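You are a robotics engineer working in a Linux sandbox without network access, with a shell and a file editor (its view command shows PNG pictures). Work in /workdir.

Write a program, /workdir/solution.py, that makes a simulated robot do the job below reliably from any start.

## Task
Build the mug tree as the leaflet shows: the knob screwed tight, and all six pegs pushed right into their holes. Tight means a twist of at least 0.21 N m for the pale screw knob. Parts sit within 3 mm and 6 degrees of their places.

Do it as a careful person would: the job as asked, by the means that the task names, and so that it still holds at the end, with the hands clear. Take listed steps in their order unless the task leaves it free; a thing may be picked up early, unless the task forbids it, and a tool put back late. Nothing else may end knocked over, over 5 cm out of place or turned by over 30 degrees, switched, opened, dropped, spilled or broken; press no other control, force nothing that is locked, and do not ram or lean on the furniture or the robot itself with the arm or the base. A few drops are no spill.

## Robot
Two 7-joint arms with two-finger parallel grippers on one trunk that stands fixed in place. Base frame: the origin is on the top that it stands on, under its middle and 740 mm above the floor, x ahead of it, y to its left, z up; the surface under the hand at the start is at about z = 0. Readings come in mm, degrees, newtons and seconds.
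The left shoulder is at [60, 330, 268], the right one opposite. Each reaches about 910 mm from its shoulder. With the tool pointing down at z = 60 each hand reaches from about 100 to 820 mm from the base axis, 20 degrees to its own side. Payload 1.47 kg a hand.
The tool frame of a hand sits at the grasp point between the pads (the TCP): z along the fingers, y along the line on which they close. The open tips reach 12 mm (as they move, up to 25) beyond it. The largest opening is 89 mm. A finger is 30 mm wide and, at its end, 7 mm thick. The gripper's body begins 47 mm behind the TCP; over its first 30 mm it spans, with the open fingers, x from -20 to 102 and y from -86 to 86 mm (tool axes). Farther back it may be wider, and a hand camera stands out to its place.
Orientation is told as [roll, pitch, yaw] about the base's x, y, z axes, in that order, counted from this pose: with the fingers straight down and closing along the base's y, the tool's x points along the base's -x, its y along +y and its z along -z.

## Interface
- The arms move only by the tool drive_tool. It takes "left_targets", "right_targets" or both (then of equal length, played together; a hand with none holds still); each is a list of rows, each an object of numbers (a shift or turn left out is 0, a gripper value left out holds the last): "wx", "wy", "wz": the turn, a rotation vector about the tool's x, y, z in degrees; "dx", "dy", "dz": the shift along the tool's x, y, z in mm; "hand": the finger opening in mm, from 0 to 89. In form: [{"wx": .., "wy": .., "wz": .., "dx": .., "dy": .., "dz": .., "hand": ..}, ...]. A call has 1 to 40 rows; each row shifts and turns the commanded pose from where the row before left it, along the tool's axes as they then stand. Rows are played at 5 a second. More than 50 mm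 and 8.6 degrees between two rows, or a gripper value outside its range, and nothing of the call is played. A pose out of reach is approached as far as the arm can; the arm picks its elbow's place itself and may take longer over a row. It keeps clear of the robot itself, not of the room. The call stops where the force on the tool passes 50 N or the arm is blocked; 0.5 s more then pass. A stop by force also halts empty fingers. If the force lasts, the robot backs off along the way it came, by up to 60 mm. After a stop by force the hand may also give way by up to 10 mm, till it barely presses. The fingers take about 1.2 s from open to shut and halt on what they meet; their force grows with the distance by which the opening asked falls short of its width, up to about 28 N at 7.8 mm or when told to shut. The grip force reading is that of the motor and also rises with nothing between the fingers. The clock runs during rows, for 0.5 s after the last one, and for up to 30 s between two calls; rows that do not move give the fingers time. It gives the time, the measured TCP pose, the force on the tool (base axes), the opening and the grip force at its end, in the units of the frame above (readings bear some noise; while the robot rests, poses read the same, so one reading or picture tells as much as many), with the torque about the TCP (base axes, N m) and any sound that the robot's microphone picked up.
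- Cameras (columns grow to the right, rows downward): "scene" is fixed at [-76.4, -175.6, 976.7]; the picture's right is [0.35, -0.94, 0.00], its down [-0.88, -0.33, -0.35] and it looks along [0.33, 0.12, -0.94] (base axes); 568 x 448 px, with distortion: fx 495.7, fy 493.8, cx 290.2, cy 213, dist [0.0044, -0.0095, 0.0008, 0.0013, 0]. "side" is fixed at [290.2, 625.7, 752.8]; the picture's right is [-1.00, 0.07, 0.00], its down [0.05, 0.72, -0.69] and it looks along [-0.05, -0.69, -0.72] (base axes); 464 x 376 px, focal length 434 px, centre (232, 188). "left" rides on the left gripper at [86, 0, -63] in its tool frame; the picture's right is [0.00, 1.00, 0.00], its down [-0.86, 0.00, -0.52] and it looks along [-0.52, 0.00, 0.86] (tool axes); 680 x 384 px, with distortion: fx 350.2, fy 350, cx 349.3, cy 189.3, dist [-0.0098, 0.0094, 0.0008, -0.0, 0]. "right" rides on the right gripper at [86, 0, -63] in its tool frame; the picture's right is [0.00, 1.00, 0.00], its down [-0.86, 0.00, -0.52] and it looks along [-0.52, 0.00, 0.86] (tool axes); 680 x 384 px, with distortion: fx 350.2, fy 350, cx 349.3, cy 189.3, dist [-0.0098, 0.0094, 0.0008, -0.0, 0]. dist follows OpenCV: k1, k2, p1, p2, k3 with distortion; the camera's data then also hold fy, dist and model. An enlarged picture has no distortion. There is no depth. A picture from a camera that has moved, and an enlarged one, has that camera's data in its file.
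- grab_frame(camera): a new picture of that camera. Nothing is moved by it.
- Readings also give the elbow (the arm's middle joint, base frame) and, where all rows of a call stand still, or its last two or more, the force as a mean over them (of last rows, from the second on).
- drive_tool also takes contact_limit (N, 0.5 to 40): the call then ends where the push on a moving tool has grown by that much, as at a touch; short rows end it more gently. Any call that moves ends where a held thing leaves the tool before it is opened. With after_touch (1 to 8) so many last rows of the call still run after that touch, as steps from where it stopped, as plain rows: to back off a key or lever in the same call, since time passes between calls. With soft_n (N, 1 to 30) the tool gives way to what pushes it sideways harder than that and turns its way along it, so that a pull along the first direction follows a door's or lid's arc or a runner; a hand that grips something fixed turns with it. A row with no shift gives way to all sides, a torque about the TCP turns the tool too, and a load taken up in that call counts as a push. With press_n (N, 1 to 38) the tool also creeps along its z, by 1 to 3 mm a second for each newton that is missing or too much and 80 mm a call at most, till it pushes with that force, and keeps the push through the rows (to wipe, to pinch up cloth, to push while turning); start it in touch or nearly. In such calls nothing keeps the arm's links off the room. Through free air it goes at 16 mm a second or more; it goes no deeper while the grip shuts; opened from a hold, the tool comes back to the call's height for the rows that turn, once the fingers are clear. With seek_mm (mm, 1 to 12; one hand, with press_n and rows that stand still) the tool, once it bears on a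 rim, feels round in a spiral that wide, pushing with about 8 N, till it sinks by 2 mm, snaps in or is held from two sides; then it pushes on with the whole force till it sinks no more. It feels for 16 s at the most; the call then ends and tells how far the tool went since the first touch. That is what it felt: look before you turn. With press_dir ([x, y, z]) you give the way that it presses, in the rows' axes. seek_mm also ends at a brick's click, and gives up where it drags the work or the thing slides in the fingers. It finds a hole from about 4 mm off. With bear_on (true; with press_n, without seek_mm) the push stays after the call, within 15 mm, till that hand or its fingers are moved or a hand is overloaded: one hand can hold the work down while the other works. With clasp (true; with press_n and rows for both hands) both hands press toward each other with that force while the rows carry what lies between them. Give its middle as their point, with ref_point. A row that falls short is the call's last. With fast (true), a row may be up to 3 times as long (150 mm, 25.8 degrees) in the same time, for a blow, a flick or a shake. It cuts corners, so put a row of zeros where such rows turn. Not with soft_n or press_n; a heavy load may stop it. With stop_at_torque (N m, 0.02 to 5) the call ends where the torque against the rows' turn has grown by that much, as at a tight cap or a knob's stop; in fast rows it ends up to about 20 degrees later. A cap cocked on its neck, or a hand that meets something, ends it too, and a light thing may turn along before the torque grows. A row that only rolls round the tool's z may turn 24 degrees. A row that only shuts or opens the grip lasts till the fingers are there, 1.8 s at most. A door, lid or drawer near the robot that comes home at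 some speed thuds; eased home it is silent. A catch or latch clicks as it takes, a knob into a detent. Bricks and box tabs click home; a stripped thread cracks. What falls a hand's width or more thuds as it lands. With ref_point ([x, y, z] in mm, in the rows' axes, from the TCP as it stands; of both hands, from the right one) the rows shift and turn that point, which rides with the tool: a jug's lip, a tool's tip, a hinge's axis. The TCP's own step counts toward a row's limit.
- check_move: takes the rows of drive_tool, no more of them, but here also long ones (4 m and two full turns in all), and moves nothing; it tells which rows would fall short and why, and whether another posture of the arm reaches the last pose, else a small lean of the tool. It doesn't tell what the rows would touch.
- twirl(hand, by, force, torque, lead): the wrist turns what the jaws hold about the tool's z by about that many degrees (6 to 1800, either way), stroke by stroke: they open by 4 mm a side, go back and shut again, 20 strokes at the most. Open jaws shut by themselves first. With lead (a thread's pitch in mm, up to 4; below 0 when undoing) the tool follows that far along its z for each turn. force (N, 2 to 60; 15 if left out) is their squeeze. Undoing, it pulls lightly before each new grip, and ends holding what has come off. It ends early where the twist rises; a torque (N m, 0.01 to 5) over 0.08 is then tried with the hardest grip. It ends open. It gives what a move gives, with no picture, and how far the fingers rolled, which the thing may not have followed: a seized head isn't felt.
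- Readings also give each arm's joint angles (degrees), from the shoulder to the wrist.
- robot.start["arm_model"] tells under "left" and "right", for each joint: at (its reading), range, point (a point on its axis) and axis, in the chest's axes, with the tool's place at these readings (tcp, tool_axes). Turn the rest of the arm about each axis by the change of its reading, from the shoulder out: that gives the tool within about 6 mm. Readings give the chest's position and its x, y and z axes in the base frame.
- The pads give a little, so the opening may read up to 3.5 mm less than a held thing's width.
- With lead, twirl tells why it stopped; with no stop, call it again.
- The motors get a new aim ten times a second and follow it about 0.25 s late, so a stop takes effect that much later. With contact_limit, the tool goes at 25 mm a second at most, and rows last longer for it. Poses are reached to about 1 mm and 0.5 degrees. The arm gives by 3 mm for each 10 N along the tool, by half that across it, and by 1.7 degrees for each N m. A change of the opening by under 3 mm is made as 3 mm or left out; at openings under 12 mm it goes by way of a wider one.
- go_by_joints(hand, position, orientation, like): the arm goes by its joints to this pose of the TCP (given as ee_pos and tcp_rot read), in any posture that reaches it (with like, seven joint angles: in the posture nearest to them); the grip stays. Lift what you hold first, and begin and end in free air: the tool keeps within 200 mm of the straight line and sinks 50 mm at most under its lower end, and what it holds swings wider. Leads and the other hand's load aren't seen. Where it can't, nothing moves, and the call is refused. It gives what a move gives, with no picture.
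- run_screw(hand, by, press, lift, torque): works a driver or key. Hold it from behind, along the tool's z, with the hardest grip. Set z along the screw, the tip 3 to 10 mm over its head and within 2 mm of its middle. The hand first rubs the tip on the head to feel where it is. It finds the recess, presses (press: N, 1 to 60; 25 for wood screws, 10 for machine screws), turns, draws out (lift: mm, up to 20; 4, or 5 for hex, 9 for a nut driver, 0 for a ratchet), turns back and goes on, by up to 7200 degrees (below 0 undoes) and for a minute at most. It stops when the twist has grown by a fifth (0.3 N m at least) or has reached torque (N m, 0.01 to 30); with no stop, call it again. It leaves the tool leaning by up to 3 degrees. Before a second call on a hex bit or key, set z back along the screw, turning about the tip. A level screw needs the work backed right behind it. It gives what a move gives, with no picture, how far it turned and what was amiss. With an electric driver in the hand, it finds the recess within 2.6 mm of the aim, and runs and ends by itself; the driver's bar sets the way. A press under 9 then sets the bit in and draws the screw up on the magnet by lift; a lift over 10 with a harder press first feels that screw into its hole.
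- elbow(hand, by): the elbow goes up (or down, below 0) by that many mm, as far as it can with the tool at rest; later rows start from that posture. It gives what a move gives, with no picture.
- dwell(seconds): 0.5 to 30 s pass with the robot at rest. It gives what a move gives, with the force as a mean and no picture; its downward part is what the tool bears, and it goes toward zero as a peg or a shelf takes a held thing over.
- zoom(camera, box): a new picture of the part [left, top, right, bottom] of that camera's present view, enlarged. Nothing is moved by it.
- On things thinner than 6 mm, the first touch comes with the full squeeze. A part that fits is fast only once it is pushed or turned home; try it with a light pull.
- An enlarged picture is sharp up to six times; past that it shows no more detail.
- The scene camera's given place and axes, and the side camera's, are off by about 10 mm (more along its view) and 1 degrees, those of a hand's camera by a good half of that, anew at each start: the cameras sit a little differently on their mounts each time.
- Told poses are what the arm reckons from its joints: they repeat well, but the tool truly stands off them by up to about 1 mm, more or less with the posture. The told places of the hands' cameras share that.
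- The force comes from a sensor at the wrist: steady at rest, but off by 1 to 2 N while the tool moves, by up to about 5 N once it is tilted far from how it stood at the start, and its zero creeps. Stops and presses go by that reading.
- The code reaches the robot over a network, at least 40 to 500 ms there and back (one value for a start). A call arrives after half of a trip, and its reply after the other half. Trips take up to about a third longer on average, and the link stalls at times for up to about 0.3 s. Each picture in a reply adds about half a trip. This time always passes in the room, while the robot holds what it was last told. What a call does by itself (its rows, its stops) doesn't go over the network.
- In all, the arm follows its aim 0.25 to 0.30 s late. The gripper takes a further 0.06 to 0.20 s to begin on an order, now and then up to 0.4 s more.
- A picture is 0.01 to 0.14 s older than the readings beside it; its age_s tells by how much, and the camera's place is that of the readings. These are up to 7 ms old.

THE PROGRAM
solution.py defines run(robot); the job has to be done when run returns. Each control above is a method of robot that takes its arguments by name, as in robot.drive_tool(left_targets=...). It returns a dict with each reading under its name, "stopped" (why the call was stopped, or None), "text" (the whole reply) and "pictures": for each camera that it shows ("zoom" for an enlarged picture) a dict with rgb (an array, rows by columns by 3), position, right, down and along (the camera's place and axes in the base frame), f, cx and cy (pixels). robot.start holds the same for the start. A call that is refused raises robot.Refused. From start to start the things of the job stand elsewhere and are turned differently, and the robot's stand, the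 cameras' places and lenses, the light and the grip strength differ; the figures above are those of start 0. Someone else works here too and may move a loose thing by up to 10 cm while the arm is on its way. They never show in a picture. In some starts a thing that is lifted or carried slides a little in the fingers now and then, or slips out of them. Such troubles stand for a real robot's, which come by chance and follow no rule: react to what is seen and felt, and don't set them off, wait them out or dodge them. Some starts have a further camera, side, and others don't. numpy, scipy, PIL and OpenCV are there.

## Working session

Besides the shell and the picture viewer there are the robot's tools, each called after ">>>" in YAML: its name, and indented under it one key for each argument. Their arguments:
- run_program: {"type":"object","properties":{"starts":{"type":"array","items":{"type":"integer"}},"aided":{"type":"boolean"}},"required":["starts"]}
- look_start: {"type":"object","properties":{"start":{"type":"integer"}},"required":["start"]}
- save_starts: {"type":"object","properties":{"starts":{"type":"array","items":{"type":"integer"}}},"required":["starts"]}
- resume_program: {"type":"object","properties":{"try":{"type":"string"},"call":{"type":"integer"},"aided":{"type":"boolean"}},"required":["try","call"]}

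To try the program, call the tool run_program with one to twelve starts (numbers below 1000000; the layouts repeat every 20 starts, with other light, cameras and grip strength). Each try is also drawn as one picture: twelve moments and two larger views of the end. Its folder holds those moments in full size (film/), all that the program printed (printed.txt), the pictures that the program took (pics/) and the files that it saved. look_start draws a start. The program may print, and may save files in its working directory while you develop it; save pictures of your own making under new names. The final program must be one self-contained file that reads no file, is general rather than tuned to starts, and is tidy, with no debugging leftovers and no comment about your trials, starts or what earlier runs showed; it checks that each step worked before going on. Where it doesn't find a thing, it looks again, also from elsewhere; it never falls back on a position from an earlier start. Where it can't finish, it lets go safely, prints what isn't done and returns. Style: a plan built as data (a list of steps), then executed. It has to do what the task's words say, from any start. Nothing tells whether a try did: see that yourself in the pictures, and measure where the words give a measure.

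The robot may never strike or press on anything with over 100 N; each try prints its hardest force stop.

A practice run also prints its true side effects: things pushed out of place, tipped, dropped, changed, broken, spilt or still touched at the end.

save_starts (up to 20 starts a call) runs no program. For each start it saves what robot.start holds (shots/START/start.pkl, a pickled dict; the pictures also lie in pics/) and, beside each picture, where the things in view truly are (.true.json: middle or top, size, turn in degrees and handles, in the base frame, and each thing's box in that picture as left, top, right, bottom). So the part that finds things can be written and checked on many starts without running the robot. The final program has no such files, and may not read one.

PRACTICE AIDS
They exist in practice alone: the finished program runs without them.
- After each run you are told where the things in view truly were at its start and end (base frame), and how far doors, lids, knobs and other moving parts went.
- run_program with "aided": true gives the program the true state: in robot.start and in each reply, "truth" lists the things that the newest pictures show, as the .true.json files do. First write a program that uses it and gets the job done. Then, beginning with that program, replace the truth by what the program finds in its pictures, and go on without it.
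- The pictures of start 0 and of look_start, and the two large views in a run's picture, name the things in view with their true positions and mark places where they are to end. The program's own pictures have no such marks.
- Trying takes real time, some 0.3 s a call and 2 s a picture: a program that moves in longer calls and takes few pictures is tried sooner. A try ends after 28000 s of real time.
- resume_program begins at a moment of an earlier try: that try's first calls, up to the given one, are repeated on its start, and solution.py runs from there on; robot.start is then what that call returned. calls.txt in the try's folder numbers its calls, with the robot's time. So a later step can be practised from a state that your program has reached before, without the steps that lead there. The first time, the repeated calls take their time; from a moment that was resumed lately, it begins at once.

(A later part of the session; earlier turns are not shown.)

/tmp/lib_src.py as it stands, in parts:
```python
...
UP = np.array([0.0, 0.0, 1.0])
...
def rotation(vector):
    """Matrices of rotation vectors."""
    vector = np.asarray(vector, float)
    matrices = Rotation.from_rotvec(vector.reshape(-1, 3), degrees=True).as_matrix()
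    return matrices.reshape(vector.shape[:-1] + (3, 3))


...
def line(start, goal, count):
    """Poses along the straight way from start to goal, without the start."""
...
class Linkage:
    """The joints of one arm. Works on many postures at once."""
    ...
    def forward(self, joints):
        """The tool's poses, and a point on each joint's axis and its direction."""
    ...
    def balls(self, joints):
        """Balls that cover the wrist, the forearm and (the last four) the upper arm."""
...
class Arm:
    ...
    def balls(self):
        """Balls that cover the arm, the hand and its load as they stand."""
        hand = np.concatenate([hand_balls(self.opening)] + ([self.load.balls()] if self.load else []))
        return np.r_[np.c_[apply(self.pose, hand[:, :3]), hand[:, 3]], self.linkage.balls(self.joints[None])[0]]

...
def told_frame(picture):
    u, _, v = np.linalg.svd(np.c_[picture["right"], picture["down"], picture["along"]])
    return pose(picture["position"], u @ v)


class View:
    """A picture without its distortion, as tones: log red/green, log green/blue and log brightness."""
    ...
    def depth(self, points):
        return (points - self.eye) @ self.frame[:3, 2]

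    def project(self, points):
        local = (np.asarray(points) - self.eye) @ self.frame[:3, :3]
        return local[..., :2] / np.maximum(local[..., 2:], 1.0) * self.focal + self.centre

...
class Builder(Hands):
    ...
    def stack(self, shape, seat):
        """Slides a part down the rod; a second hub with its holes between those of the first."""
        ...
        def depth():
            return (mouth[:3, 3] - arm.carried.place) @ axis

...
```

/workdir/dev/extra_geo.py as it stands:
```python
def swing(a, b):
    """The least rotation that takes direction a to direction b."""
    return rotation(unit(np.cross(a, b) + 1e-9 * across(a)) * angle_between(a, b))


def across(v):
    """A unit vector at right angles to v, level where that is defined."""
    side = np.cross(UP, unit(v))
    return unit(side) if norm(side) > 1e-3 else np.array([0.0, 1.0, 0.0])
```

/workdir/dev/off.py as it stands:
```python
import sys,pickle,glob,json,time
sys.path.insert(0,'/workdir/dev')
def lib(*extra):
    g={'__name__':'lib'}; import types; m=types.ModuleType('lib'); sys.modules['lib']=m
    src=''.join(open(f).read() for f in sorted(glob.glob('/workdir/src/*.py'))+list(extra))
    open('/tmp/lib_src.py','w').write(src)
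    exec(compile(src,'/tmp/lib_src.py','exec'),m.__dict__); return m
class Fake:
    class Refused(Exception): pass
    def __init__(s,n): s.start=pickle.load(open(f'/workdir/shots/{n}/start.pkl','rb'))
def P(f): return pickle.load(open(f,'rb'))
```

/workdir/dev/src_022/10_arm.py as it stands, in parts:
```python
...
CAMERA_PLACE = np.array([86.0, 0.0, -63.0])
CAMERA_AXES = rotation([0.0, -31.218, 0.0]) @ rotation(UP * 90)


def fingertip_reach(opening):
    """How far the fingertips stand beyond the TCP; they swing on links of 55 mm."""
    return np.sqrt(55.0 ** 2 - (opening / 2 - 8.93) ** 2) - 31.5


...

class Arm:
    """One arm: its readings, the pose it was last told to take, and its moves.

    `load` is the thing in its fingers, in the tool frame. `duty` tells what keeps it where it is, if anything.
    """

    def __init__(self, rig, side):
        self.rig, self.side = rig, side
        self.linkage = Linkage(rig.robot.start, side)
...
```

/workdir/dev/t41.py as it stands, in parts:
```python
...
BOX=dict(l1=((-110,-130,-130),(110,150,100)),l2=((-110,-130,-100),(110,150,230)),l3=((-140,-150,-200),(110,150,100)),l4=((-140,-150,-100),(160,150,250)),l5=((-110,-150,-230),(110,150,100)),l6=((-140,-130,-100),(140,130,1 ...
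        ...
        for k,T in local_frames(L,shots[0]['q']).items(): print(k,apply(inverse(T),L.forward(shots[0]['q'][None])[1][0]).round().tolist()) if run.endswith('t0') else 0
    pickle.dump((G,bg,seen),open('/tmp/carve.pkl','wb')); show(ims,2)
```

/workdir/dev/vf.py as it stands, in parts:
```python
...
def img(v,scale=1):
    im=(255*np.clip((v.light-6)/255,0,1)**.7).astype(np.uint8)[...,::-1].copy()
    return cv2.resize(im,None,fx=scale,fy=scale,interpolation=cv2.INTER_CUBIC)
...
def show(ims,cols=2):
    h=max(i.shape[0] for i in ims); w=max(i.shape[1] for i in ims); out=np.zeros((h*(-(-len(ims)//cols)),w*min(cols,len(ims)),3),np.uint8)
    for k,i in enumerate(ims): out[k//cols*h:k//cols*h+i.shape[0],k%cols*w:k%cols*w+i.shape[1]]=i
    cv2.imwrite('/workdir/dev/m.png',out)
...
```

View /workdir/dev/m.png

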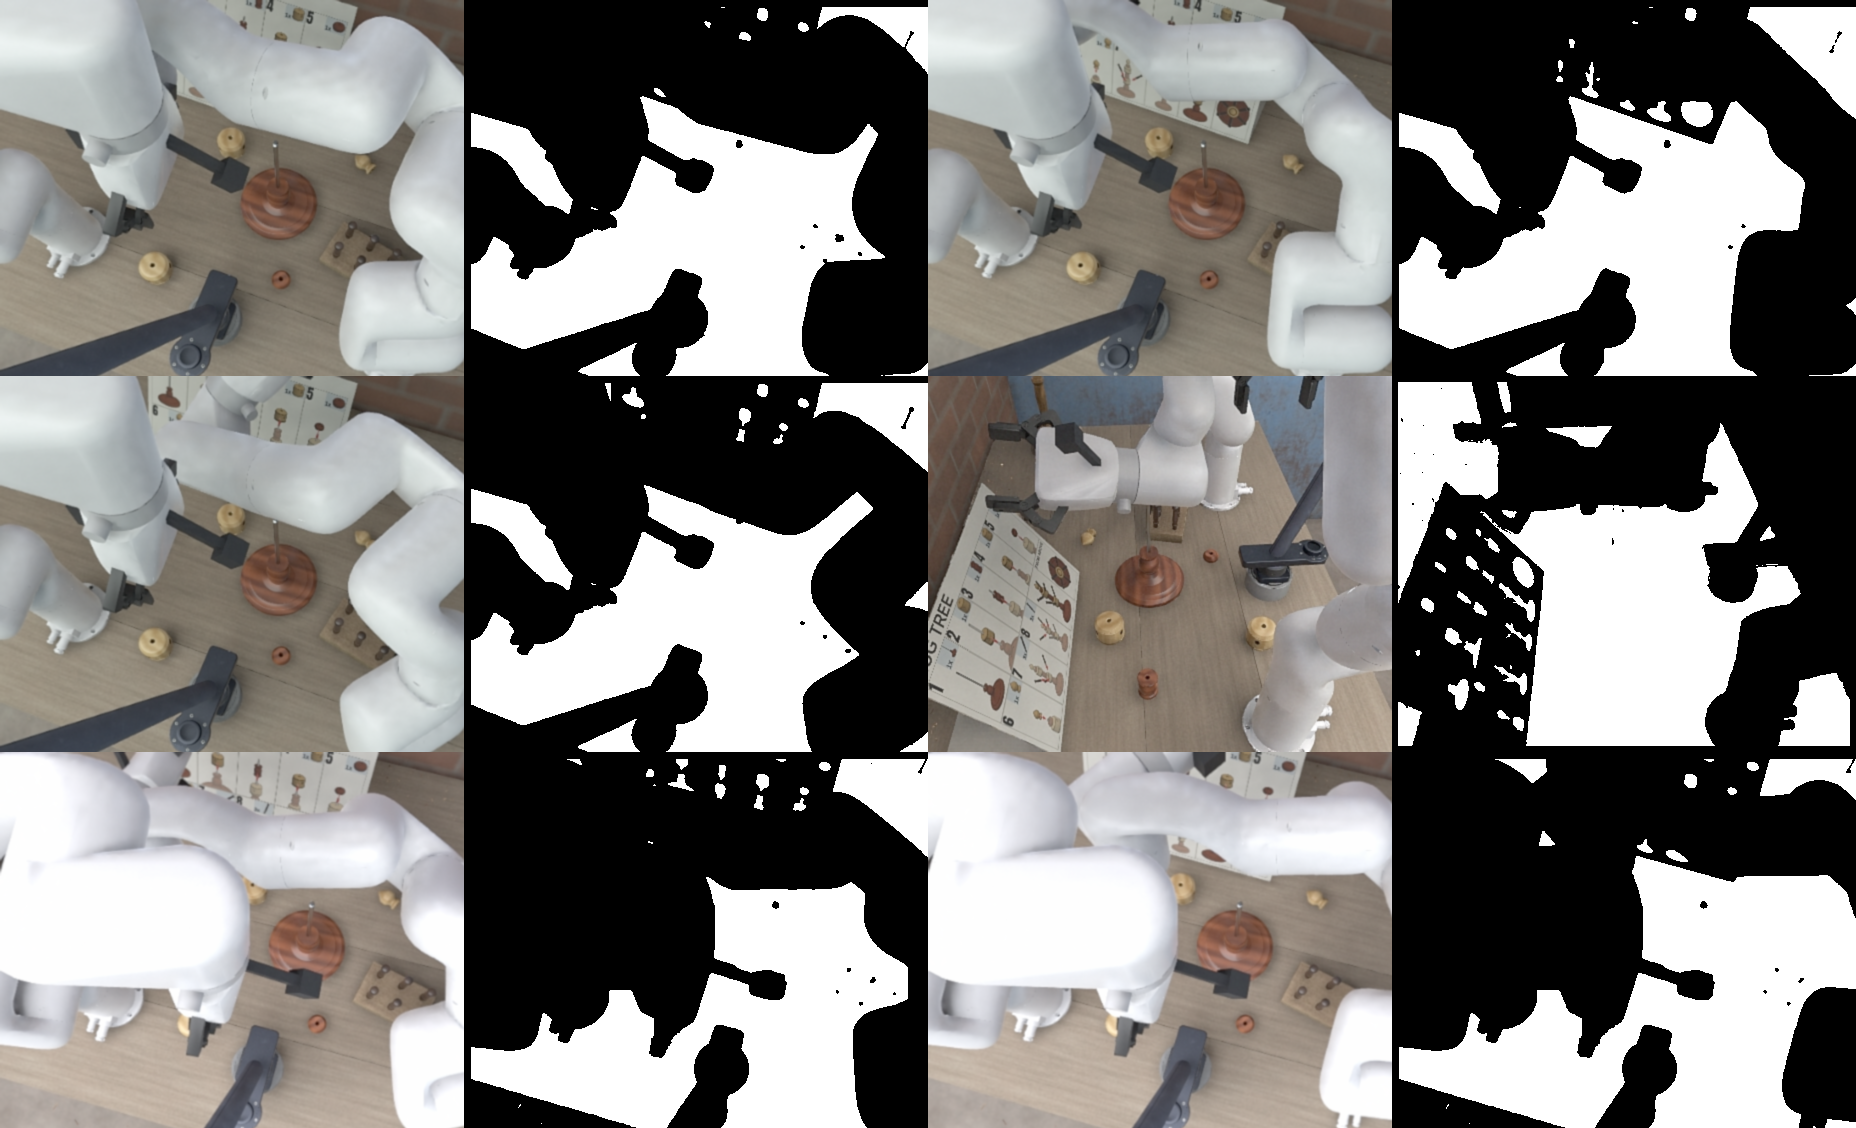

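```bash
cd /workdir; cat > dev/t42.py <<'E'
import sys; sys.path.insert(0,'/workdir/dev')
from t41 import *
G,bg,seen=P('/tmp/carve.pkl'); ims=[]
BALLS=eval(open('/tmp/balls.txt').read()) if os.path.exists('/tmp/balls.txt') else {}
for k in ('l2','l3','l4','l5','l6'):
    f=bg[k]/(seen[k]+1); lo=np.array(BOX[k][0]); row=[]
    for ax,(a,b) in ((1,(0,2)),(0,(1,2)),(2,(0,1))):
        g=f
        if ax==2:
            z=G[k][0,0,:,2]; g=f[:,:,np.abs(z)<=20]
        m=g.min(ax); im=cv2.applyColorMap(np.clip(m*1500,0,255).astype(np.uint8),cv2.COLORMAP_JET)
        S=7; im=cv2.resize(im,None,fx=S,fy=S,interpolation=cv2.INTER_NEAREST)
        px=lambda u,w:(int((w-lo[b])/5*S+S/2),int((u-lo[a])/5*S+S/2))
        for t in range(-250,251,50):
            cv2.line(im,px(t,-300),px(t,300),(255,255,255) if t==0 else (128,128,128),1); cv2.line(im,px(-300,t),px(300,t),(255,255,255) if t==0 else (128,128,128),1)
        for ball in BALLS.get(k,()): cv2.circle(im,px(ball[a],ball[b]),int(ball[3]/5*S),(255,0,255),1,cv2.LINE_AA)
        cv2.putText(im,f"{k} down={'xyz'[a]} right={'xyz'[b]}",(5,18),0,.6,(255,255,255),2); row.append(im)
    ims+=row
show(ims,3)
E
rm -f /tmp/balls.txt; python3 dev/t42.py
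```

```text
(no output)
```

View /workdir/dev/m.png

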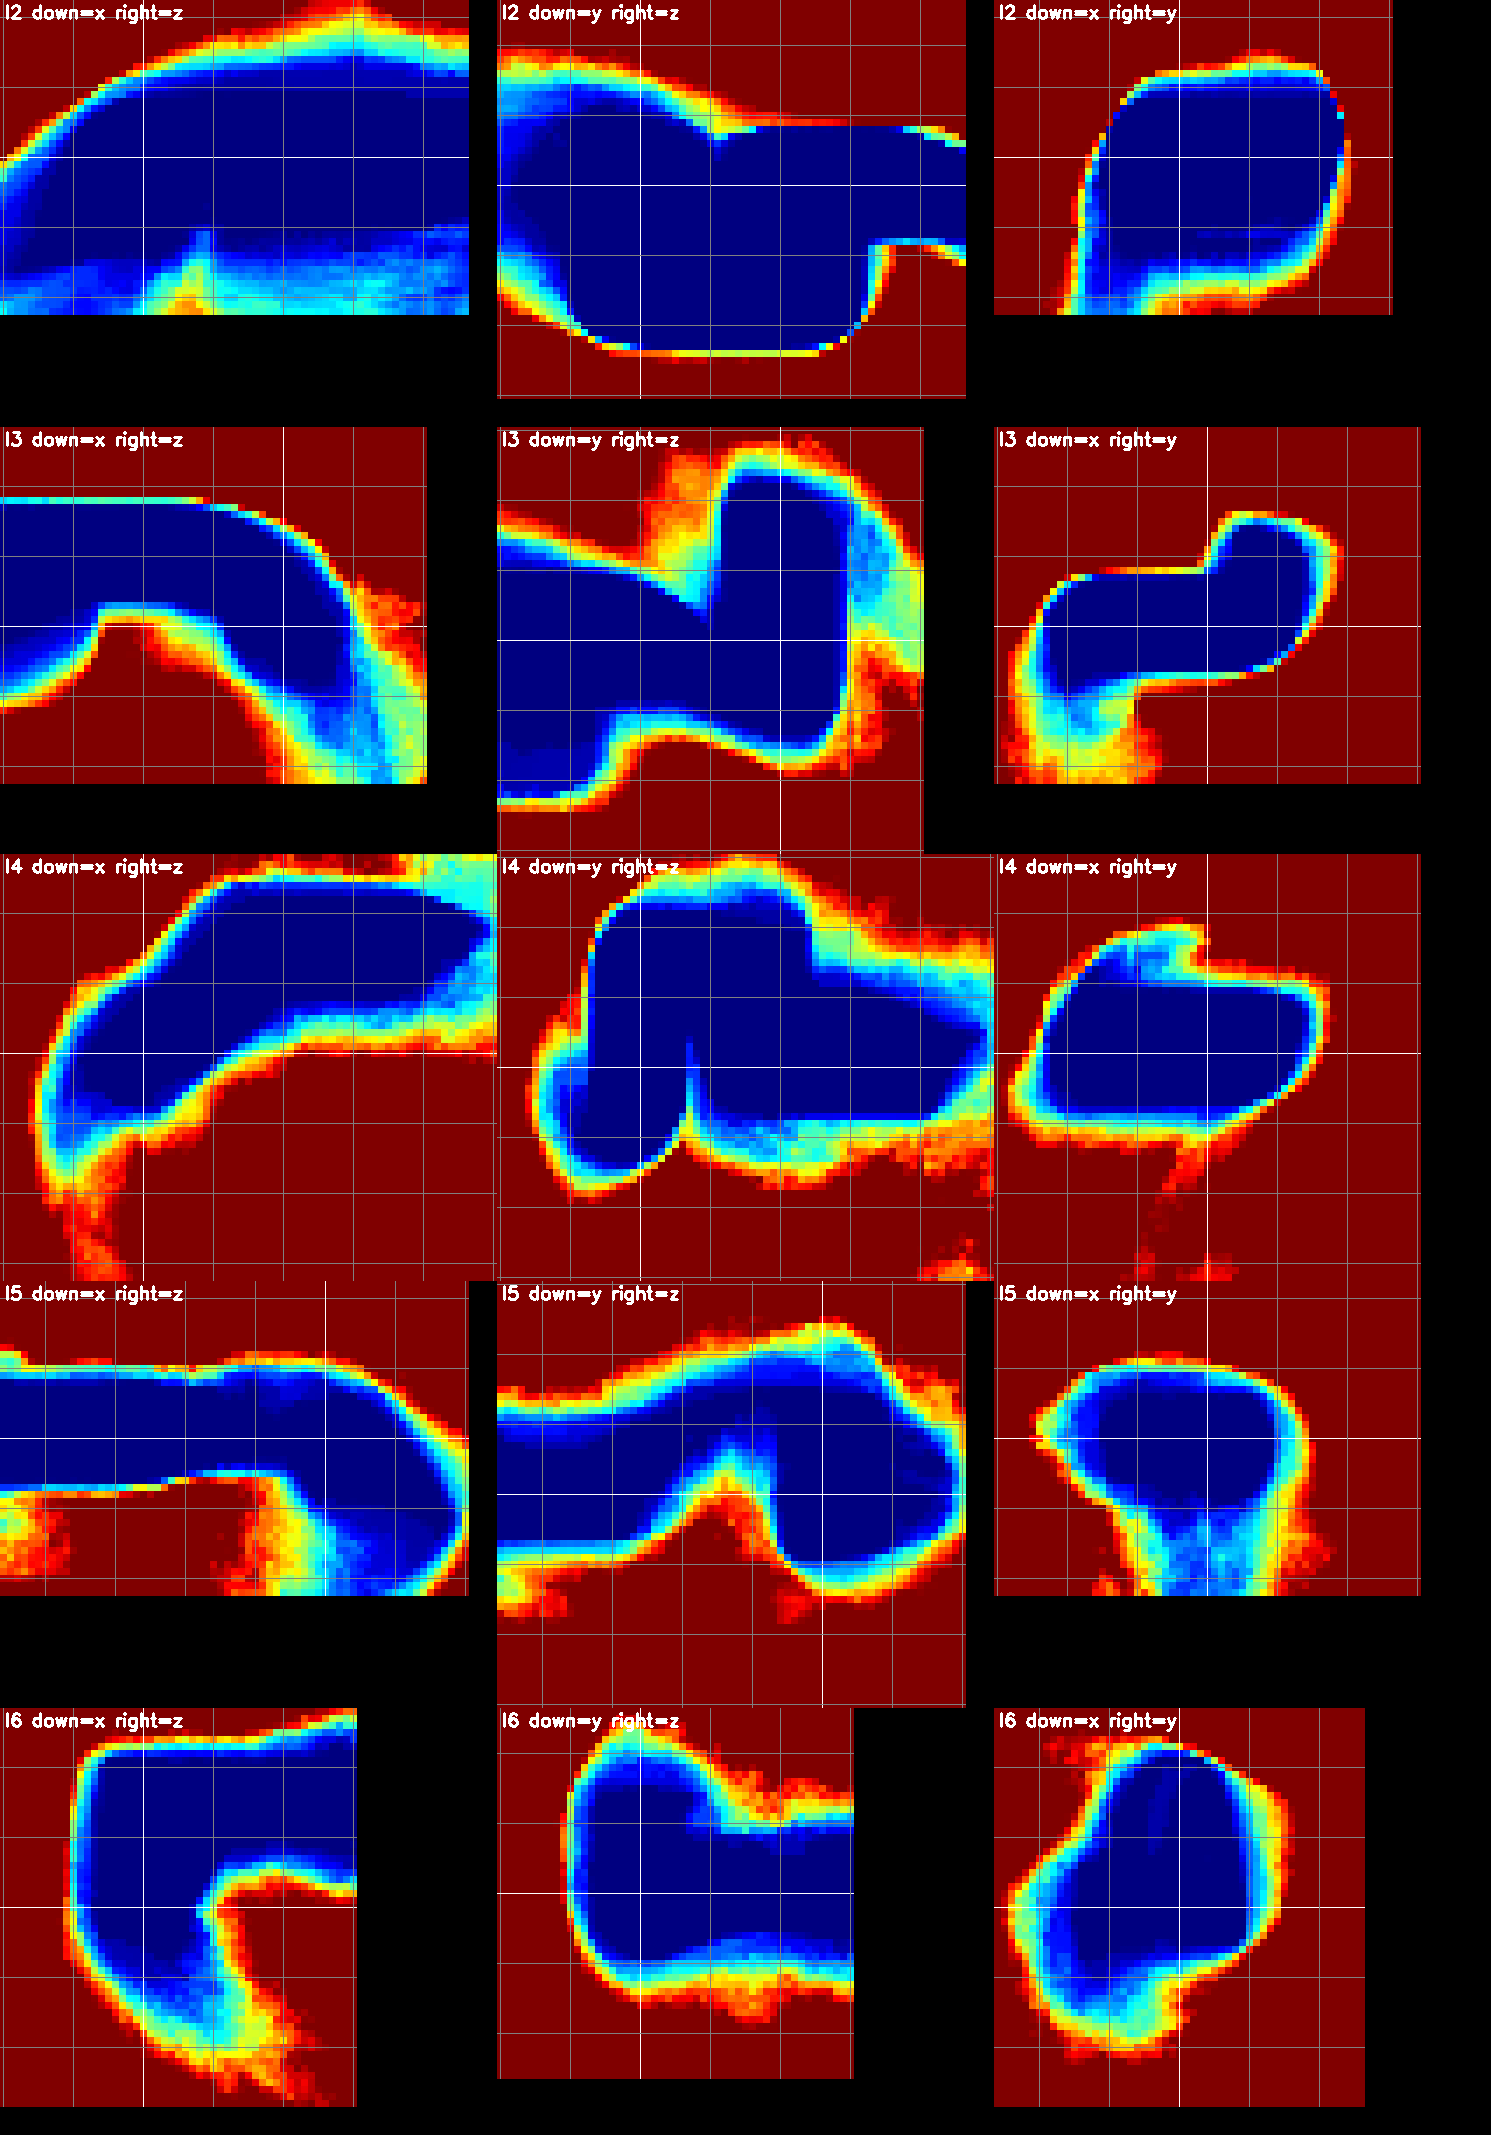

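```bash
cd /workdir; tail -qn1 runs/022_start*/printed.txt; cat dev/fake.py; cat dev/why.py dev/sab.py; grep -n "balls(" src/*.py
```

```text
[30, 80, 123, 184, 225, 444, 532, 594, 654, 724, 782, 848, 933, 946] real 7351 cpu 132
[33, 83, 131, 200, 243, 307, 398, 538, 603, 665, 709, 768, 940, 940] real 7140 cpu 138
[36, 92, 144, 196, 296, 296] real 1187 cpu 100
[27, 70, 108, 162, 196, 314, 404, 454, 505, 557, 593, 645, 1083, 1108] real 9389 cpu 150
[31, 80, 125, 181, 224, 268, 357, 418, 477, 536, 586, 643, 699, 709] real 5745 cpu 77
[26, 70, 148, 187, 224, 349, 435, 496, 552, 605, 652, 704, 758, 768] real 6248 cpu 109
[28, 74, 113, 836, 856] real 2588 cpu 245
[36, 89, 136, 183, 229, 282, 370, 438, 508, 570, 715, 777, 845, 858] real 6952 cpu 93
# crude offline stand-in: python3 dev/fake.py N [N...]   (env DROP=shape:count, MOVE=shape, V=1)
import sys,os; sys.stdout.reconfigure(line_buffering=True); sys.path.insert(0,'/workdir/dev')
os.environ['OMP_NUM_THREADS']=os.environ['OPENBLAS_NUM_THREADS']='1'
from off import *
if os.environ.get('SPY'): os.makedirs('/tmp/spy%s'%sys.argv[1],exist_ok=True); os.chdir('/tmp/spy%s'%sys.argv[1])
L=lib(*['/workdir/dev/spy.py',*os.environ.get('X','').split()]*bool(os.environ.get('SPY'))); from lib import *
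cv2.setNumThreads(1); exec(open('/workdir/dev/extra_geo.py').read())
np.set_printoptions(suppress=True,linewidth=200,precision=1)
COL={'pale':(205,178,118),'red':(135,70,48),'dark':(62,50,42),'steel':(200,205,210),'brown':(110,82,48)}
TABLE=(142,126,104)
TM=Turned('mallet','brown',[(33,0),(37,12),(35,70),(28,88),(13,100),(13,220),(17,230),(10,240)])
EXTRA={4:(645,-390),13:(180,-449),14:(109,-520)}
class Sim:
    class Refused(Exception): pass
    def __init__(s,n):
        s.rng=np.random.default_rng(n); n%=20
        s.start=P(f'/workdir/shots/{n}/start.pkl'); T={}
        for f in glob.glob(f'/workdir/shots/{n}/pics/*.true.json'):
            for t in json.load(open(f))['things']: T[tuple(t['centre'])]=t
        s.things=[]; s.leaflet=upright([495,590,0],2); s.block=None
        for t in T.values():
            c=np.array([*t['centre'][:2],0.]); nm=t['name']
            if 'leaflet' in nm: s.leaflet=upright(c,t['yaw']+90)@pose([-96.5,0,0])
            elif 'block' in nm: pass
            elif 'foot' in nm: s.foot=Thing(FOOT,upright(c)); s.rod=Thing(ROD,upright(c))
            elif 'mallet' in nm: s.things.append(Thing(TM,upright(c)))
            else:
                sh={'hub':HUB,'spacer':SPACER,'collar':COLLAR,'knob':KNOB,'peg':PEG}[nm.split()[-1]]
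                s.things.append(Thing(sh,shifted(lying(sh,t['yaw']+180),c) if t['tilt'] else upright(c+UP*8*(sh is PEG),t['yaw'])))
        if n in EXTRA: s.things.append(Thing(TM,upright([*EXTRA[n],0])))
        s.sockets=[t.place.copy() for t in s.things if t.shape is PEG]
        s.wall=Bench(Rig(s)).wall; s.tree=[s.foot,s.rod]; s.clock=0; s.calls=0; s.pics=0; s.low=(99,''); s.screwed=0; s.j3=0
        s.arm={}
        for side in ('left','right'):
            lk=Linkage(s.start,side); j=np.array(s.start[side+'_joint angles']); T=lk.forward(j[None])[0][0]
            s.arm[side]=dict(lk=lk,j=j,T=T,o=88.8,held=None,fixed=None,F=np.zeros(3),tq=0.)
        s.start.update(s.reply()|{'pictures':s.start['pictures']})
        s.slide=os.environ.get('SLIDE') and os.environ['SLIDE'].split(':'); s.drop=os.environ.get('DROP'); s.mv=os.environ.get('MOVE'); s.carry=0
    def reply(s,stopped=None,text=''):
        r=dict(stopped=stopped,text=text,clock=s.clock,pictures={}); s.calls+=1
        for k,a in s.arm.items():
            r|={k+'_ee_pos':a['T'][:3,3].round(1),k+'_tcp_rot':Rotation.from_matrix(a['T'][:3,:3]@FINGERS_DOWN).as_euler('xyz',degrees=True).round(1),k+'_contact_force':a['F'],k+'_ft_torque':[0,0,a['tq']],k+'_opening':a['o'],k+'_joint angles':a['j'],k+'_gripper_force':0}
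        return r
    def dwell(s,seconds): s.clock+=seconds; return s.reply()
    def go_by_joints(s,hand,position,orientation,like):
        a=s.arm[hand]; j,sh=a['lk'].follow(np.array(like),a['T'][None,None]); s.clock+=2
        if sh.max()>2: print('   by joints refused',a['j'],like); raise s.Refused()
        dev=norm(a['lk'].forward(np.linspace(a['j'],j[0,0],20))[0][:,:3,3]-a['T'][:3,3]).max()
        if dev>200: print('   by joints strays',dev,a['j'],j[0,0]); raise s.Refused()
        a['j']=j[0,0]; return s.reply()
    def poses(s,a,rows):
        T=a['T']; out=[]
        for r in rows: T=T@pose([r.get(k,0) for k in('dx','dy','dz')],rotation([r.get(k,0) for k in('wx','wy','wz')])); out.append(T)
        return np.array(out)
    def check_move(s,**k):
        (key,rows),=k.items(); a=s.arm[key.split('_')[0]]; _,short=a['lk'].follow(a['j'],resample(a['T'],s.poses(a,rows),30,6)[None])
        return dict(text='would fall short' if short.max()>8 else 'ok')
    def blocked(s,a,T):
        if a['held']:
            t=a['held'][0]; F=T@a['held'][1]; p=F[:3,3]
            if t.shape is PEG:
                return any(norm(p-m)<30 and (m-p)@ax>22 for m,ax in s.holes())
            if norm((p-s.foot.place)[:2])<20 and p[2]>90:
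                if norm((p-s.foot.place)[:2])>2.5: return p[2]<281
                return p[2]<(279.5 if t.shape is KNOB else max([98]+[u.place[2]+u.shape.height for u in s.tree[2:]]))
            return apply(F,t.shape.rings().reshape(-1,3))[:,2].min()<0
        tip=apply(T,[0,0,fingertip_reach(a['o'])]); c=min((apply(T,[x,0,fingertip_reach(a["o"])]) for x in (-15,15)),key=lambda p:p[2])
        if a['o']>55 and norm((c-s.foot.place)[:2])<70 and c[2]<19: return True
        for u in s.tree:
            q=apply(inverse(u.frame),tip)
            if u.shape is PEG and a['o']<5 and norm(q[:2])<6 and q[2]<95: return True
    def holes(s): return [(apply(h.frame,hole(g)[0]),h.frame[:3,:3]@hole(g)[1]) for h in s.tree if h.shape is HUB for g in HOLE_BEARINGS]
    def fingers(s,a,o):
        if o>a['o']+1:
            if a['held']:
                t=a['held'][0]; p=t.place; a['held']=None
                if t.shape is PEG and any(norm(p-m)<30 for m,_ in s.holes()):
                    for m,ax in s.holes():
                        if norm(p-m)<30: s.err.append(norm(np.cross(p-m,ax))); s.rolls.append(round(float(np.degrees(np.arcsin(min(1,abs(a['T'][2,1])/.766)))))); t.frame=pose(m-22*ax,swing(UP,ax)); s.tree.append(t); s.things.remove(t)
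                elif p[2]>90 and norm((p-s.foot.place)[:2])<20:
                    if t.upside_down: print('   UPSIDE DOWN ON ROD',t.shape.name)
                    if t.shape is not KNOB: t.frame=upright(s.foot.place+UP*max([98]+[u.place[2]+u.shape.height for u in s.tree[2:]]),t.yaw)
                    s.tree.append(t); s.things.remove(t)
                elif t.upside_down: t.frame=upright(p*[1,1,0],t.yaw)@turned(rotation([180,0,0]),t.shape.middle)
                elif t.upright and (t.shape is not PEG or p[2]<20): t.frame=upright(p*[1,1,0],t.yaw)
                else: t.frame=shifted(lying(t.shape,bearing(t.axis)),t.middle*[1,1,0])@upright(0,s.rng.uniform(0,360))
            a['fixed']=None; a['o']=min(o,88.8); a['tq']=0
        elif o<a['o']-1 and not a['held'] and not a['fixed']:
            a['o']=o
            for t in s.things+s.tree:
                if t.shape in GRIPS and o<10:
                    g=GRIPS[t.shape]; q=apply(inverse(a['T'])@t.frame,UP*g.height)
                    if abs(q[0])<15 and abs(q[1])<12 and -10<q[2]<fingertip_reach(g.width):
                        a['o']=g.width
                        if t in s.tree: a['fixed']=t
                        else: a['held']=(t,pose([0,-q[1],0])@inverse(a['T'])@t.frame); s.carry=0
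    err=[]
    def drive_tool(s,contact_limit=None,stop_at_torque=None,press_n=None,press_dir=None,bear_on=None,seek_mm=None,**k):
        (key,rows),=k.items(); side=key.split('_')[0]; a=s.arm[side]; stop=None
        assert 1<=len(rows)<=40
        for r in rows:
            sh,tu=norm(np.array([r.get(k,0) for k in('dx','dy','dz')])),np.array([r.get(k,0) for k in('wx','wy','wz')])
            assert sh<=50 and (norm(tu)<=8.6 or (norm(tu[:2])<1e-3 and abs(tu[2])<=24)),r
        for r,T in zip(rows,s.poses(a,rows)):
            if 'hand' in r: s.clock+=abs(max(r['hand'],a['o']*bool(a['held'] or a['fixed']))-a['o'])/75; s.fingers(a,r['hand'])
            d=norm(T[:3,3]-a['T'][:3,3]); s.clock+=max(.2,d/25 if contact_limit else 0)
            if contact_limit:
                for q in line(a['T'],T,int(d*3)+1):
                    if s.blocked(a,q): T=q; stop='the force on the tool changed by as much as was asked'; break
            turn=-bearing((T@inverse(a['T']))[:3,0]); f=a['fixed']
            if f and f.shape is KNOB:
                if s.screwed<2500 or s.pressed(side):
                    s.screwed+=turn; f.frame=upright(s.foot.place+UP*max(270,279-s.screwed/360*1.25)); a['tq']=np.clip((s.screwed-2500)/60,0,.29)
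                    if stop_at_torque and a['tq']>stop_at_torque: stop='the torque grew'
                else:
                    for u in s.tree: u.frame=turned(rotation(-UP*turn*.9),s.foot.place.copy())@u.frame
            elif f: f.frame=turned(rotation(-UP*turn),s.foot.place.copy())@f.frame
            j,short=a['lk'].follow(a['j'],T[None,None]); a['j']=j[0,0]; a['T']=T; s.j3=max(s.j3,abs(a['j'][2]))
            if short.max()>4: print('   SHORT',side,a['j'],short); a['T']=a['lk'].forward(a['j'][None])[0][0]
            if a['held']:
                t=a['held'][0]; t.frame=T@a['held'][1]; s.carry+=d
                if s.drop and t.shape.name==s.drop and s.carry>150:
                    s.drop=None; a['held']=None; a['o']=0; stop='left the tool'; y=s.rng.uniform(0,360); t.frame=shifted(upright(0,y)@turned(rotation([180,0,0]),t.shape.middle) if os.environ.get('FLIP') else lying(t.shape,y)@upright(0,y*7),s.spot(t)); print('   DROPPED to',t.middle)
                elif s.slide and t.shape.name==s.slide[0] and s.carry>float(s.slide[2]):
                    a['held']=(t,a['held'][1]@pose(-UP*float(s.slide[1]))); t.frame=T@a['held'][1]; s.slide=None; print('   SLID at',t.place)
            s.room(side,a)
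            if s.mv:
                for t in s.things:
                    if t.shape.name==s.mv and norm(t.middle-T[:3,3])<170:
                        s.mv=None; d=s.spot(t)-t.middle*[1,1,0]; print('   MOVED by',d)
                        for u in s.things:
                            if u is t or (t.shape is PEG and u.shape is PEG): u.frame=shifted(u.frame,d)
                        if t.shape is PEG: s.sockets=[p+d for p in s.sockets]
                        break
            if stop: break
        a['F']=np.zeros(3)
        if a['held'] and a['held'][0].shape is KNOB: a['F'][2]=np.clip((279-a['held'][0].place[2])*2.5,-6,6)
        if a['held'] and a['held'][0].shape is PEG and any(norm(a['held'][0].place-m)<30 for m,_ in s.holes()): pass
        s.clock+=.8; return s.reply(stop)
    def spot(s,t):
        while True:
            p=t.middle*[1,1,0]+heading(s.rng.uniform(0,360))*s.rng.uniform(40,float(os.environ.get('FAR',100)))
            if s.obst([u for u in s.things if u is t or t.shape is u.shape is PEG and t.upright and t.place[2]<9],t.shape is not PEG or t.place[2]>9).gap(np.r_[p+UP*70,0][None]*[1,1,0,0]+[0,0,22,0])[0]>(45 if t.shape is not PEG else 52) and -40<p[0]<680 and abs(p[1])<560 and norm(p[:2]-[60,330])>110 and norm(p[:2]-[60,-330])>110: return p
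    def pressed(s,side):
        o=s.arm['left' if side=='right' else 'right']; return o['o']>55 and norm(o['T'][:3,3]-s.foot.place)<100
    def obst(s,skip=(),block=True):
        o=Obstacles(TRUNK+[(*p[:2],30,0,28) for p in s.sockets if block],[],s.leaflet,s.wall)
        for t in s.things+s.tree:
            if t not in skip:
                if t.upright: o.cylinders+=t.cylinders()
                else: o.balls+=list(t.balls())
        return o
    def balls(s,a):
        h=hand_balls(a['o']); return np.r_[np.c_[apply(a['T'],h[:,:3]),h[:,3]],a['lk'].balls(a['j'][None])[0]]
    def room(s,side,a):
        tip=apply(a['T'],[0,0,15]); skip=[t for t in s.things+s.tree if norm(t.middle-tip)<(62 if t.shape is not FOOT else 90)]+[b['held'][0] for b in s.arm.values() if b['held']]
        o=s.obst(skip); o.balls=o.balls+list(s.balls(s.arm['left' if side=='right' else 'right'])); g=o.gap(s.balls(a)[:-3])
        if g.min()<s.low[0]: 
            q=s.balls(a)[g.argmin()][None]; parts=dict(cyl=Obstacles(o.cylinders),balls=Obstacles(balls=o.balls),leaf=Obstacles(leaflet=o.leaflet,wall=(UP*0,999)),wall=Obstacles(wall=o.wall),table=Obstacles())
            s.low=(round(float(g.min()),1),f'{side} ball{g.argmin()} {q[0,:3].round()} {min(parts,key=lambda k:parts[k].gap(q)[0]-(k=="table")*.1)} t={s.clock:.0f}')
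    def render(s,side,box):
        a=s.arm[side]; lens=s.start['pictures'][side]; H,W=lens['rgb'].shape[:2]; z=W/(box[2]-box[0]) if box else 1; o=box[:2] if box else (0,0)
        pic=dict(rgb=np.zeros((H,W,3),np.uint8),f=lens['f']*z,cx=(lens['cx']-o[0])*z,cy=(lens['cy']-o[1])*z); v=View(pic,a['T']@pose(CAMERA_PLACE,CAMERA_AXES))
        im=np.empty((H,W,3),np.uint8); im[:]=TABLE; items=[]
        def poly(p,c,hull=True):
            if (v.depth(p)>3).all():
                q=np.clip(v.project(p),-9000,9000).astype(np.float32); cv2.fillConvexPoly(im2,np.round((cv2.convexHull(q)*2+.5)*8).astype(np.int32),c,shift=3)
        im2=cv2.resize(im,None,fx=2,fy=2)
        for p in s.sockets: poly(np.array(list(itertools.product((-26,26),(-26,26),(0,28))))+p*[1,1,0],(135,115,88))
        poly(apply(s.leaflet,LEAFLET_FACE),(205,212,215))
        for t in s.things+s.tree:
            sh=t.shape; prof=sh.profile
            if sh is ROD: prof=np.array([(4,max([98]+[u.place[2]+u.shape.height for u in s.tree[2:] if u.shape is not PEG])),*prof[1:]])
            if sh is ROD and prof[0,1]>279: continue
            lo=20 if sh is PEG and (t.upright and t.place[2]<9) else 24 if sh is PEG and t in s.tree else -1
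            if lo>0: prof=np.r_[[[5,lo]],prof[1:]]
            rings=apply(t.frame,Turned('','',prof).rings(48)); items.append((norm(t.middle-v.eye)-(60 if sh is ROD or (sh is PEG and t.place[2]>100 and (v.eye-s.foot.place)@(t.axis*[1,1,0])>0) else 0)+200*(sh is FOOT),t,rings))
        for _,t,rings in sorted(items,key=lambda i:-i[0]):
            for r0,r1 in zip(rings,rings[1:]): poly(np.r_[r0,r1],COL[t.shape.colour] if t not in s.tree or t.shape is PEG else tuple(int(c*(1-.12*(s.tree.index(t)%2))) for c in COL[t.shape.colour]))
            for g in HOLE_BEARINGS if t.shape is HUB else ():
                if unit(apply(inverse(t.frame),v.eye)-hole(g)[0])@heading(g)>.1: poly(apply(t.frame,hole_rim(g,heading(np.arange(0,360,15.)))),(90,70,40))
            e=apply(inverse(t.frame),v.eye)
            if t.shape.bore and (e[2]>t.shape.height or e[2]<0): poly(apply(t.frame,heading(np.arange(0,360,15.))*4.6+UP*t.shape.height*(e[2]>0)),(50,40,30))
        for b in finger_blocks(a['o'])[:4]: poly(apply(a['T'],b),(35,35,36))
        pic['rgb']=np.clip(cv2.resize(im2,(W,H),interpolation=cv2.INTER_AREA)+s.noise,0,255).astype(np.uint8); s.pics+=1
        if os.environ.get('V'): cv2.imwrite(f'/tmp/fk/{s.pics:03d}.png',pic['rgb'][...,::-1])
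        return pic
    noise=np.random.default_rng(0).normal(0,1.5,(384,680,3)).astype(np.float32)
    def grab_frame(s,camera): return s.reply()|{'pictures':{camera:s.render(camera,None)}}
    def zoom(s,camera,box): return s.reply()|{'pictures':{'zoom':s.render(camera,box)}}
L.camera_mount=lambda views:(pose(CAMERA_PLACE,CAMERA_AXES),1.0)
if os.environ.get('WHY'):
    from why import why
    _go=L.Hands.go
    def go(h,arm,choices,opening=None):
        try: return _go(h,arm,choices,opening)
        except L.Trouble as t:
            if 'no way' in str(t):
                print(t,arm.aim[:3,3],arm.joints,'other',h.rig.other(arm).aim[:3,3],h.rig.other(arm).duty,h.rig.other(arm).joints); why(L,L.Planner(arm,h.bench,opening,arm.load),choices); sys.exit()
            raise
    L.Hands.go=go
if __name__=='__main__':
    os.makedirs('/tmp/fk',exist_ok=True); co=L.carry_out
    for n in map(int,sys.argv[1:]):
        s=Sim(n); s.noise=np.resize(Sim.noise,s.start['pictures']['left']['rgb'].shape); s.err=[]; s.rolls=[]; t0=time.time(); marks=[]; L.find_wall=lambda v:s.wall
        def spy(b,name,*a):
            r=co(b,name,*a); marks.append(round(s.clock)); s.b=b; return r
        L.carry_out=spy; print('== layout',n,{k.name:sum(t.shape is k for t in s.things) for k in KIT if sum(t.shape is k for t in s.things)!=KIT[k]} or '')
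        L.run(s); print('  ',marks,'calls',s.calls,'pics',s.pics,'gap',s.low,'j3',round(s.j3),'err',np.round(max(s.err+[0]),1),'rolls',s.rolls,'cpu %.0f'%(time.time()-t0),flush=True)
# why(planner, choices): explains failing routes
import numpy as np
def why(L,P,choices,away=()):
    from lib import line,shifted,UP,arc,lengths,CRUISE_HEIGHTS,NEEDED_GAP
    mover=P.arm
    obstacles,near=(P.bench.obstacles(mover,[*away,*m]) for m in ((),choices.close_to))
    for c,poses in enumerate(choices.manoeuvres):
        work=np.concatenate([poses[0][None]]+[line(a,b,6) for a,b in zip(poses,poses[1:])]); out=[]
        for h in CRUISE_HEIGHTS:
            over=[shifted(T,UP*max(0,h-T[2,3])) for T in (P.start,poses[0])]
            for lw in (0,1):
                sw=arc(over[0],over[1],P.linkage.shoulder,lw,22)
                if lengths(over[0],sw)[1].sum()>325: continue
                way=np.concatenate([line(P.start,over[0],6),sw,line(over[1],poses[0],7)]); n=len(way)
                po,sh=P.linkage.follow(P.joints,np.concatenate([way,work])[None]); sl=P.linkage.slack(po)
                if sh.max()>2.5 or sl.min()<2:
                    k=int(np.argmax((sh[0]>2.5)|(sl[0]<2))); j=np.minimum(po[0,k]-P.linkage.low,P.linkage.high-po[0,k]).argmin(); out.append(f'J{j+1}@{k}'); continue
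                jerk=np.abs(np.diff(po,axis=1)).max()
                g=P.gaps(P.loaded,way[None],po[:,:n],obstacles)[0]; w=P.gaps(P.bare,work[None],po[:,n:],near)[0]
                out.append(f'[j{jerk:.0f} way{g.min():.0f}@{g.argmin()} end{g[-1]:.0f} work{w.min():.0f}]')
        print(c,poses[0][:3,3].round(),' '.join(out))


# ======== dev saboteur: drops parts on purpose to practise the recovery
_drops = {'hub': [0], 'spacer': [0], 'collar': [0], 'knob': [0], 'peg': [0, 3]}; _seen = {}
_fetch = Hands.fetch
def sab_fetch(self, shape, arms, onward):
    had = self.carrier(shape); arm = _fetch(self, shape, arms, onward)
    k = len(self.bench.pegs) if shape is PEG else len(self.bench.hubs) if shape is HUB else 0
    if not had and k in _drops[shape.name]:
        _drops[shape.name].remove(k); T = arm.aim
        tilt = 60 if shape is not PEG or k == 0 else 20
        goals = [shifted(T @ pose(0, rotation([0, s * tilt, 0])), d) for s in (-1, 1) for d in
                 ([0, 0, 0],) * (shape is not PEG) + (unit((self.bench.foot.place - T[:3, 3]) * [1, 1, 0]) * 80, [-90, 0, 0], [90, 0, 0])]
        LOG('SABOTAGE', shape.name, self.travel(arm, Choices([[g, g] for g in goals])))
        arm.drive([{'hand': float(GRIPS[shape].opening)}] * 4); arm.drive([{'hand': 0.0}]); LOG('SABOTAGE failed')
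    return arm
Hands.fetch = sab_fetch
src/10_arm.py:17:def hand_balls(opening):
src/10_arm.py:124:    def balls(self, joints):
src/10_arm.py:176:    def balls(self):
src/10_arm.py:178:        hand = np.concatenate([hand_balls(self.opening)] + ([self.load.balls()] if self.load else []))
src/10_arm.py:179:        return np.r_[np.c_[apply(self.pose, hand[:, :3]), hand[:, 3]], self.linkage.balls(self.joints[None])[0]]
src/20_vision.py:85:    def balls(self):
src/20_vision.py:308:    def balls(self):
src/20_vision.py:309:        balls = self.shape.balls()
src/30_room.py:84:        self.bare = hand_balls(arm.opening if opening is None else opening)
src/30_room.py:87:            self.loaded = np.r_[self.bare, load.balls(), load.moved(pose(-SAG * self.start[2, :3])).balls()]
src/30_room.py:93:        links = self.linkage.balls(postures.reshape(-1, 7)).reshape(paths.shape[:2] + (9, 4))
src/40_bench.py:20:        frame, in_way = arm.pose @ self.mount, self.rig.other(arm).balls()
src/40_bench.py:77:                found.balls += [] if thing.upright else list(thing.balls())
src/40_bench.py:80:            found.balls += [*other.balls(), (*other.linkage.shoulder, 120)]
src/40_bench.py:90:            arms = np.concatenate([arm.balls() for arm in self.rig.arms if arm.side != name])
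src/60_tree.py:289:        if Obstacles([(*bench.foot.place[:2], 112, 110, 450)]).gap(other.balls()).min() < 5:
```

```bash
cd /workdir; cat > /tmp/a.py <<'E'
import sys; sys.path.insert(0,'/workdir/dev')
from t41 import *
st=Fake(0).start
for side in ('left','right'):
    L=Linkage(st,side); q=np.zeros(7); T,p,a=L.forward(q[None]); print(side,L.low,L.high); print(np.c_[p[0],a[0]]); print(T[0])
E
python3 /tmp/a.py
```

```text
left [-175. -116. -175.   -3. -175.  -95. -175.] [175. 118. 175. 181. 175. 178. 175.]
[[  59.97  330.02  268.      0.      0.     -1.  ]
 [  59.97  330.02  268.     -0.      1.      0.  ]
 [  59.95  329.99  561.      0.     -0.     -1.  ]
 [ 112.44  330.09  561.01   -0.      1.      0.  ]
 [  34.91  330.03  903.55    0.      0.     -1.  ]
 [  34.91  330.03  903.55   -0.      1.      0.  ]
 [ -41.05  329.91 1000.5     0.      0.     -1.  ]]
[[  -1.      0.     -0.    -40.98]
 [  -0.     -1.     -0.    329.87]
 [  -0.     -0.      1.   1150.3 ]
 [   0.      0.      0.      1.  ]]
right [-175. -116. -175.   -3. -175.  -95. -175.] [175. 118. 175. 181. 175. 178. 175.]
[[  60.23 -329.98  268.      0.      0.      1.  ]
 [  60.23 -329.98  268.     -0.      1.      0.  ]
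 [  60.25 -329.94  561.05    0.     -0.      1.  ]
 [ 112.72 -329.94  561.03   -0.      1.      0.  ]
 [  35.21 -329.94  903.63    0.     -0.      1.  ]
 [  35.21 -329.94  903.63   -0.      1.     -0.  ]
 [ -40.74 -329.94 1000.67    0.      0.      1.  ]]
[[  -1.      0.      0.    -40.67]
 [  -0.     -1.      0.   -329.93]
 [   0.      0.      1.   1150.47]
 [   0.      0.      0.      1.  ]]
```

```bash
cd /workdir; python3 - <<'E'
import sys; sys.path.insert(0,'dev'); from ed import *
f='src/10_arm.py'
cut(f,'    def balls(self, joints):','class Arm:','''    def balls(self, joints):
        """Balls that cover the arm from the shoulder to the wrist."""
        _, points, axes = self.forward(joints)
        hinge, roll = LINK_BALLS[:, :2].T.astype(int)
        y, z = axes[:, hinge], axes[:, roll] * np.sign(self.axes[0, 2])
        centres = points[:, hinge] + np.einsum("nkij,ki->nkj", np.stack([np.cross(y, z), y, z], 2), LINK_BALLS[:, 2:5])
        return np.concatenate([centres, np.broadcast_to(LINK_BALLS[:, 5:], centres.shape[:2] + (1,))], -1)


''')
sub(f,'''CAMERA_AXES = rotation([0.0, -31.218, 0.0]) @ rotation(UP * 90)
''','''CAMERA_AXES = rotation([0.0, -31.218, 0.0]) @ rotation(UP * 90)
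LINK_BALLS = np.array([  # a hinge joint (origin and y), a roll joint (z), then x, y, z and the radius
    (1, 2, 0, 0, 0, 64), (1, 2, 0, 68, 5, 60), (1, 2, 0, 66, 108, 64), (1, 2, 0, 0, 125, 56), (3, 2, -52, 0, -80, 54),
    (3, 2, -8, 32, -6, 58), (3, 4, 0, -68, 0, 60), (3, 4, -66, -66, 68, 62), (3, 4, -78, 0, 85, 56),
    (3, 4, -78, 0, 165, 52), (5, 4, 0, -18, -105, 52), (5, 4, 0, -48, -18, 58), (5, 6, 0, 0, 0, 56),
    (5, 6, -62, 0, -2, 58)], float)
''')
E
python3 - <<'E'
import re
open('/tmp/balls.txt','w').write(repr(dict(l2=[(0,0,0,64),(0,68,5,60),(0,66,108,64),(0,0,125,56)],l3=[(-52,0,-80,54),(-8,32,-6,58)],l4=[(0,-68,0,60),(-66,-66,68,62),(-78,0,85,56),(-78,0,165,52)],l5=[(0,-18,-105,52),(0,-48,-18,58)],l6=[(0,0,0,56),(-62,0,-2,58),(-76,0,24,58)])))
E
cat > dev/t40.py <<'E'
import sys; sys.path.insert(0,'/workdir/dev')
from vf import *
ims=[]
for run,k,cam in (('023_start0',0,'scene'),('023_start1',3,'scene'),('023_start0',5,'side'),('023_start2',7,'scene'),('023_start1',None,'side'),('023_start2',None,'scene')):
    st=P(f'runs/{run}/start.pkl'); s=P(f'runs/{run}/shots.pkl')[k] if k is not None else dict(pics=st['pictures'],q=np.array(st['right_joint angles']),ql=np.array(st['left_joint angles']))
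    p=s['pics'][cam]; v=View(p,told_frame(p)); S=1.3
    im=img(v,S)
    for side,q,col in (('left',s['ql'],(255,0,0)),('right',s['q'],(0,160,0))):
        for b in Linkage(st,side).balls(q[None])[0]:
            c=(v.project(b[:3])+.5)*S-.5; r=b[3]*v.focal[0]/v.depth(b[:3])*S
            if v.depth(b[:3])>100: cv2.circle(im,tuple(c.astype(int).tolist()),int(r),col,1,cv2.LINE_AA)
    ims.append(im)
show(ims,3)
E
python3 dev/t40.py
```

```text
(no output)
```

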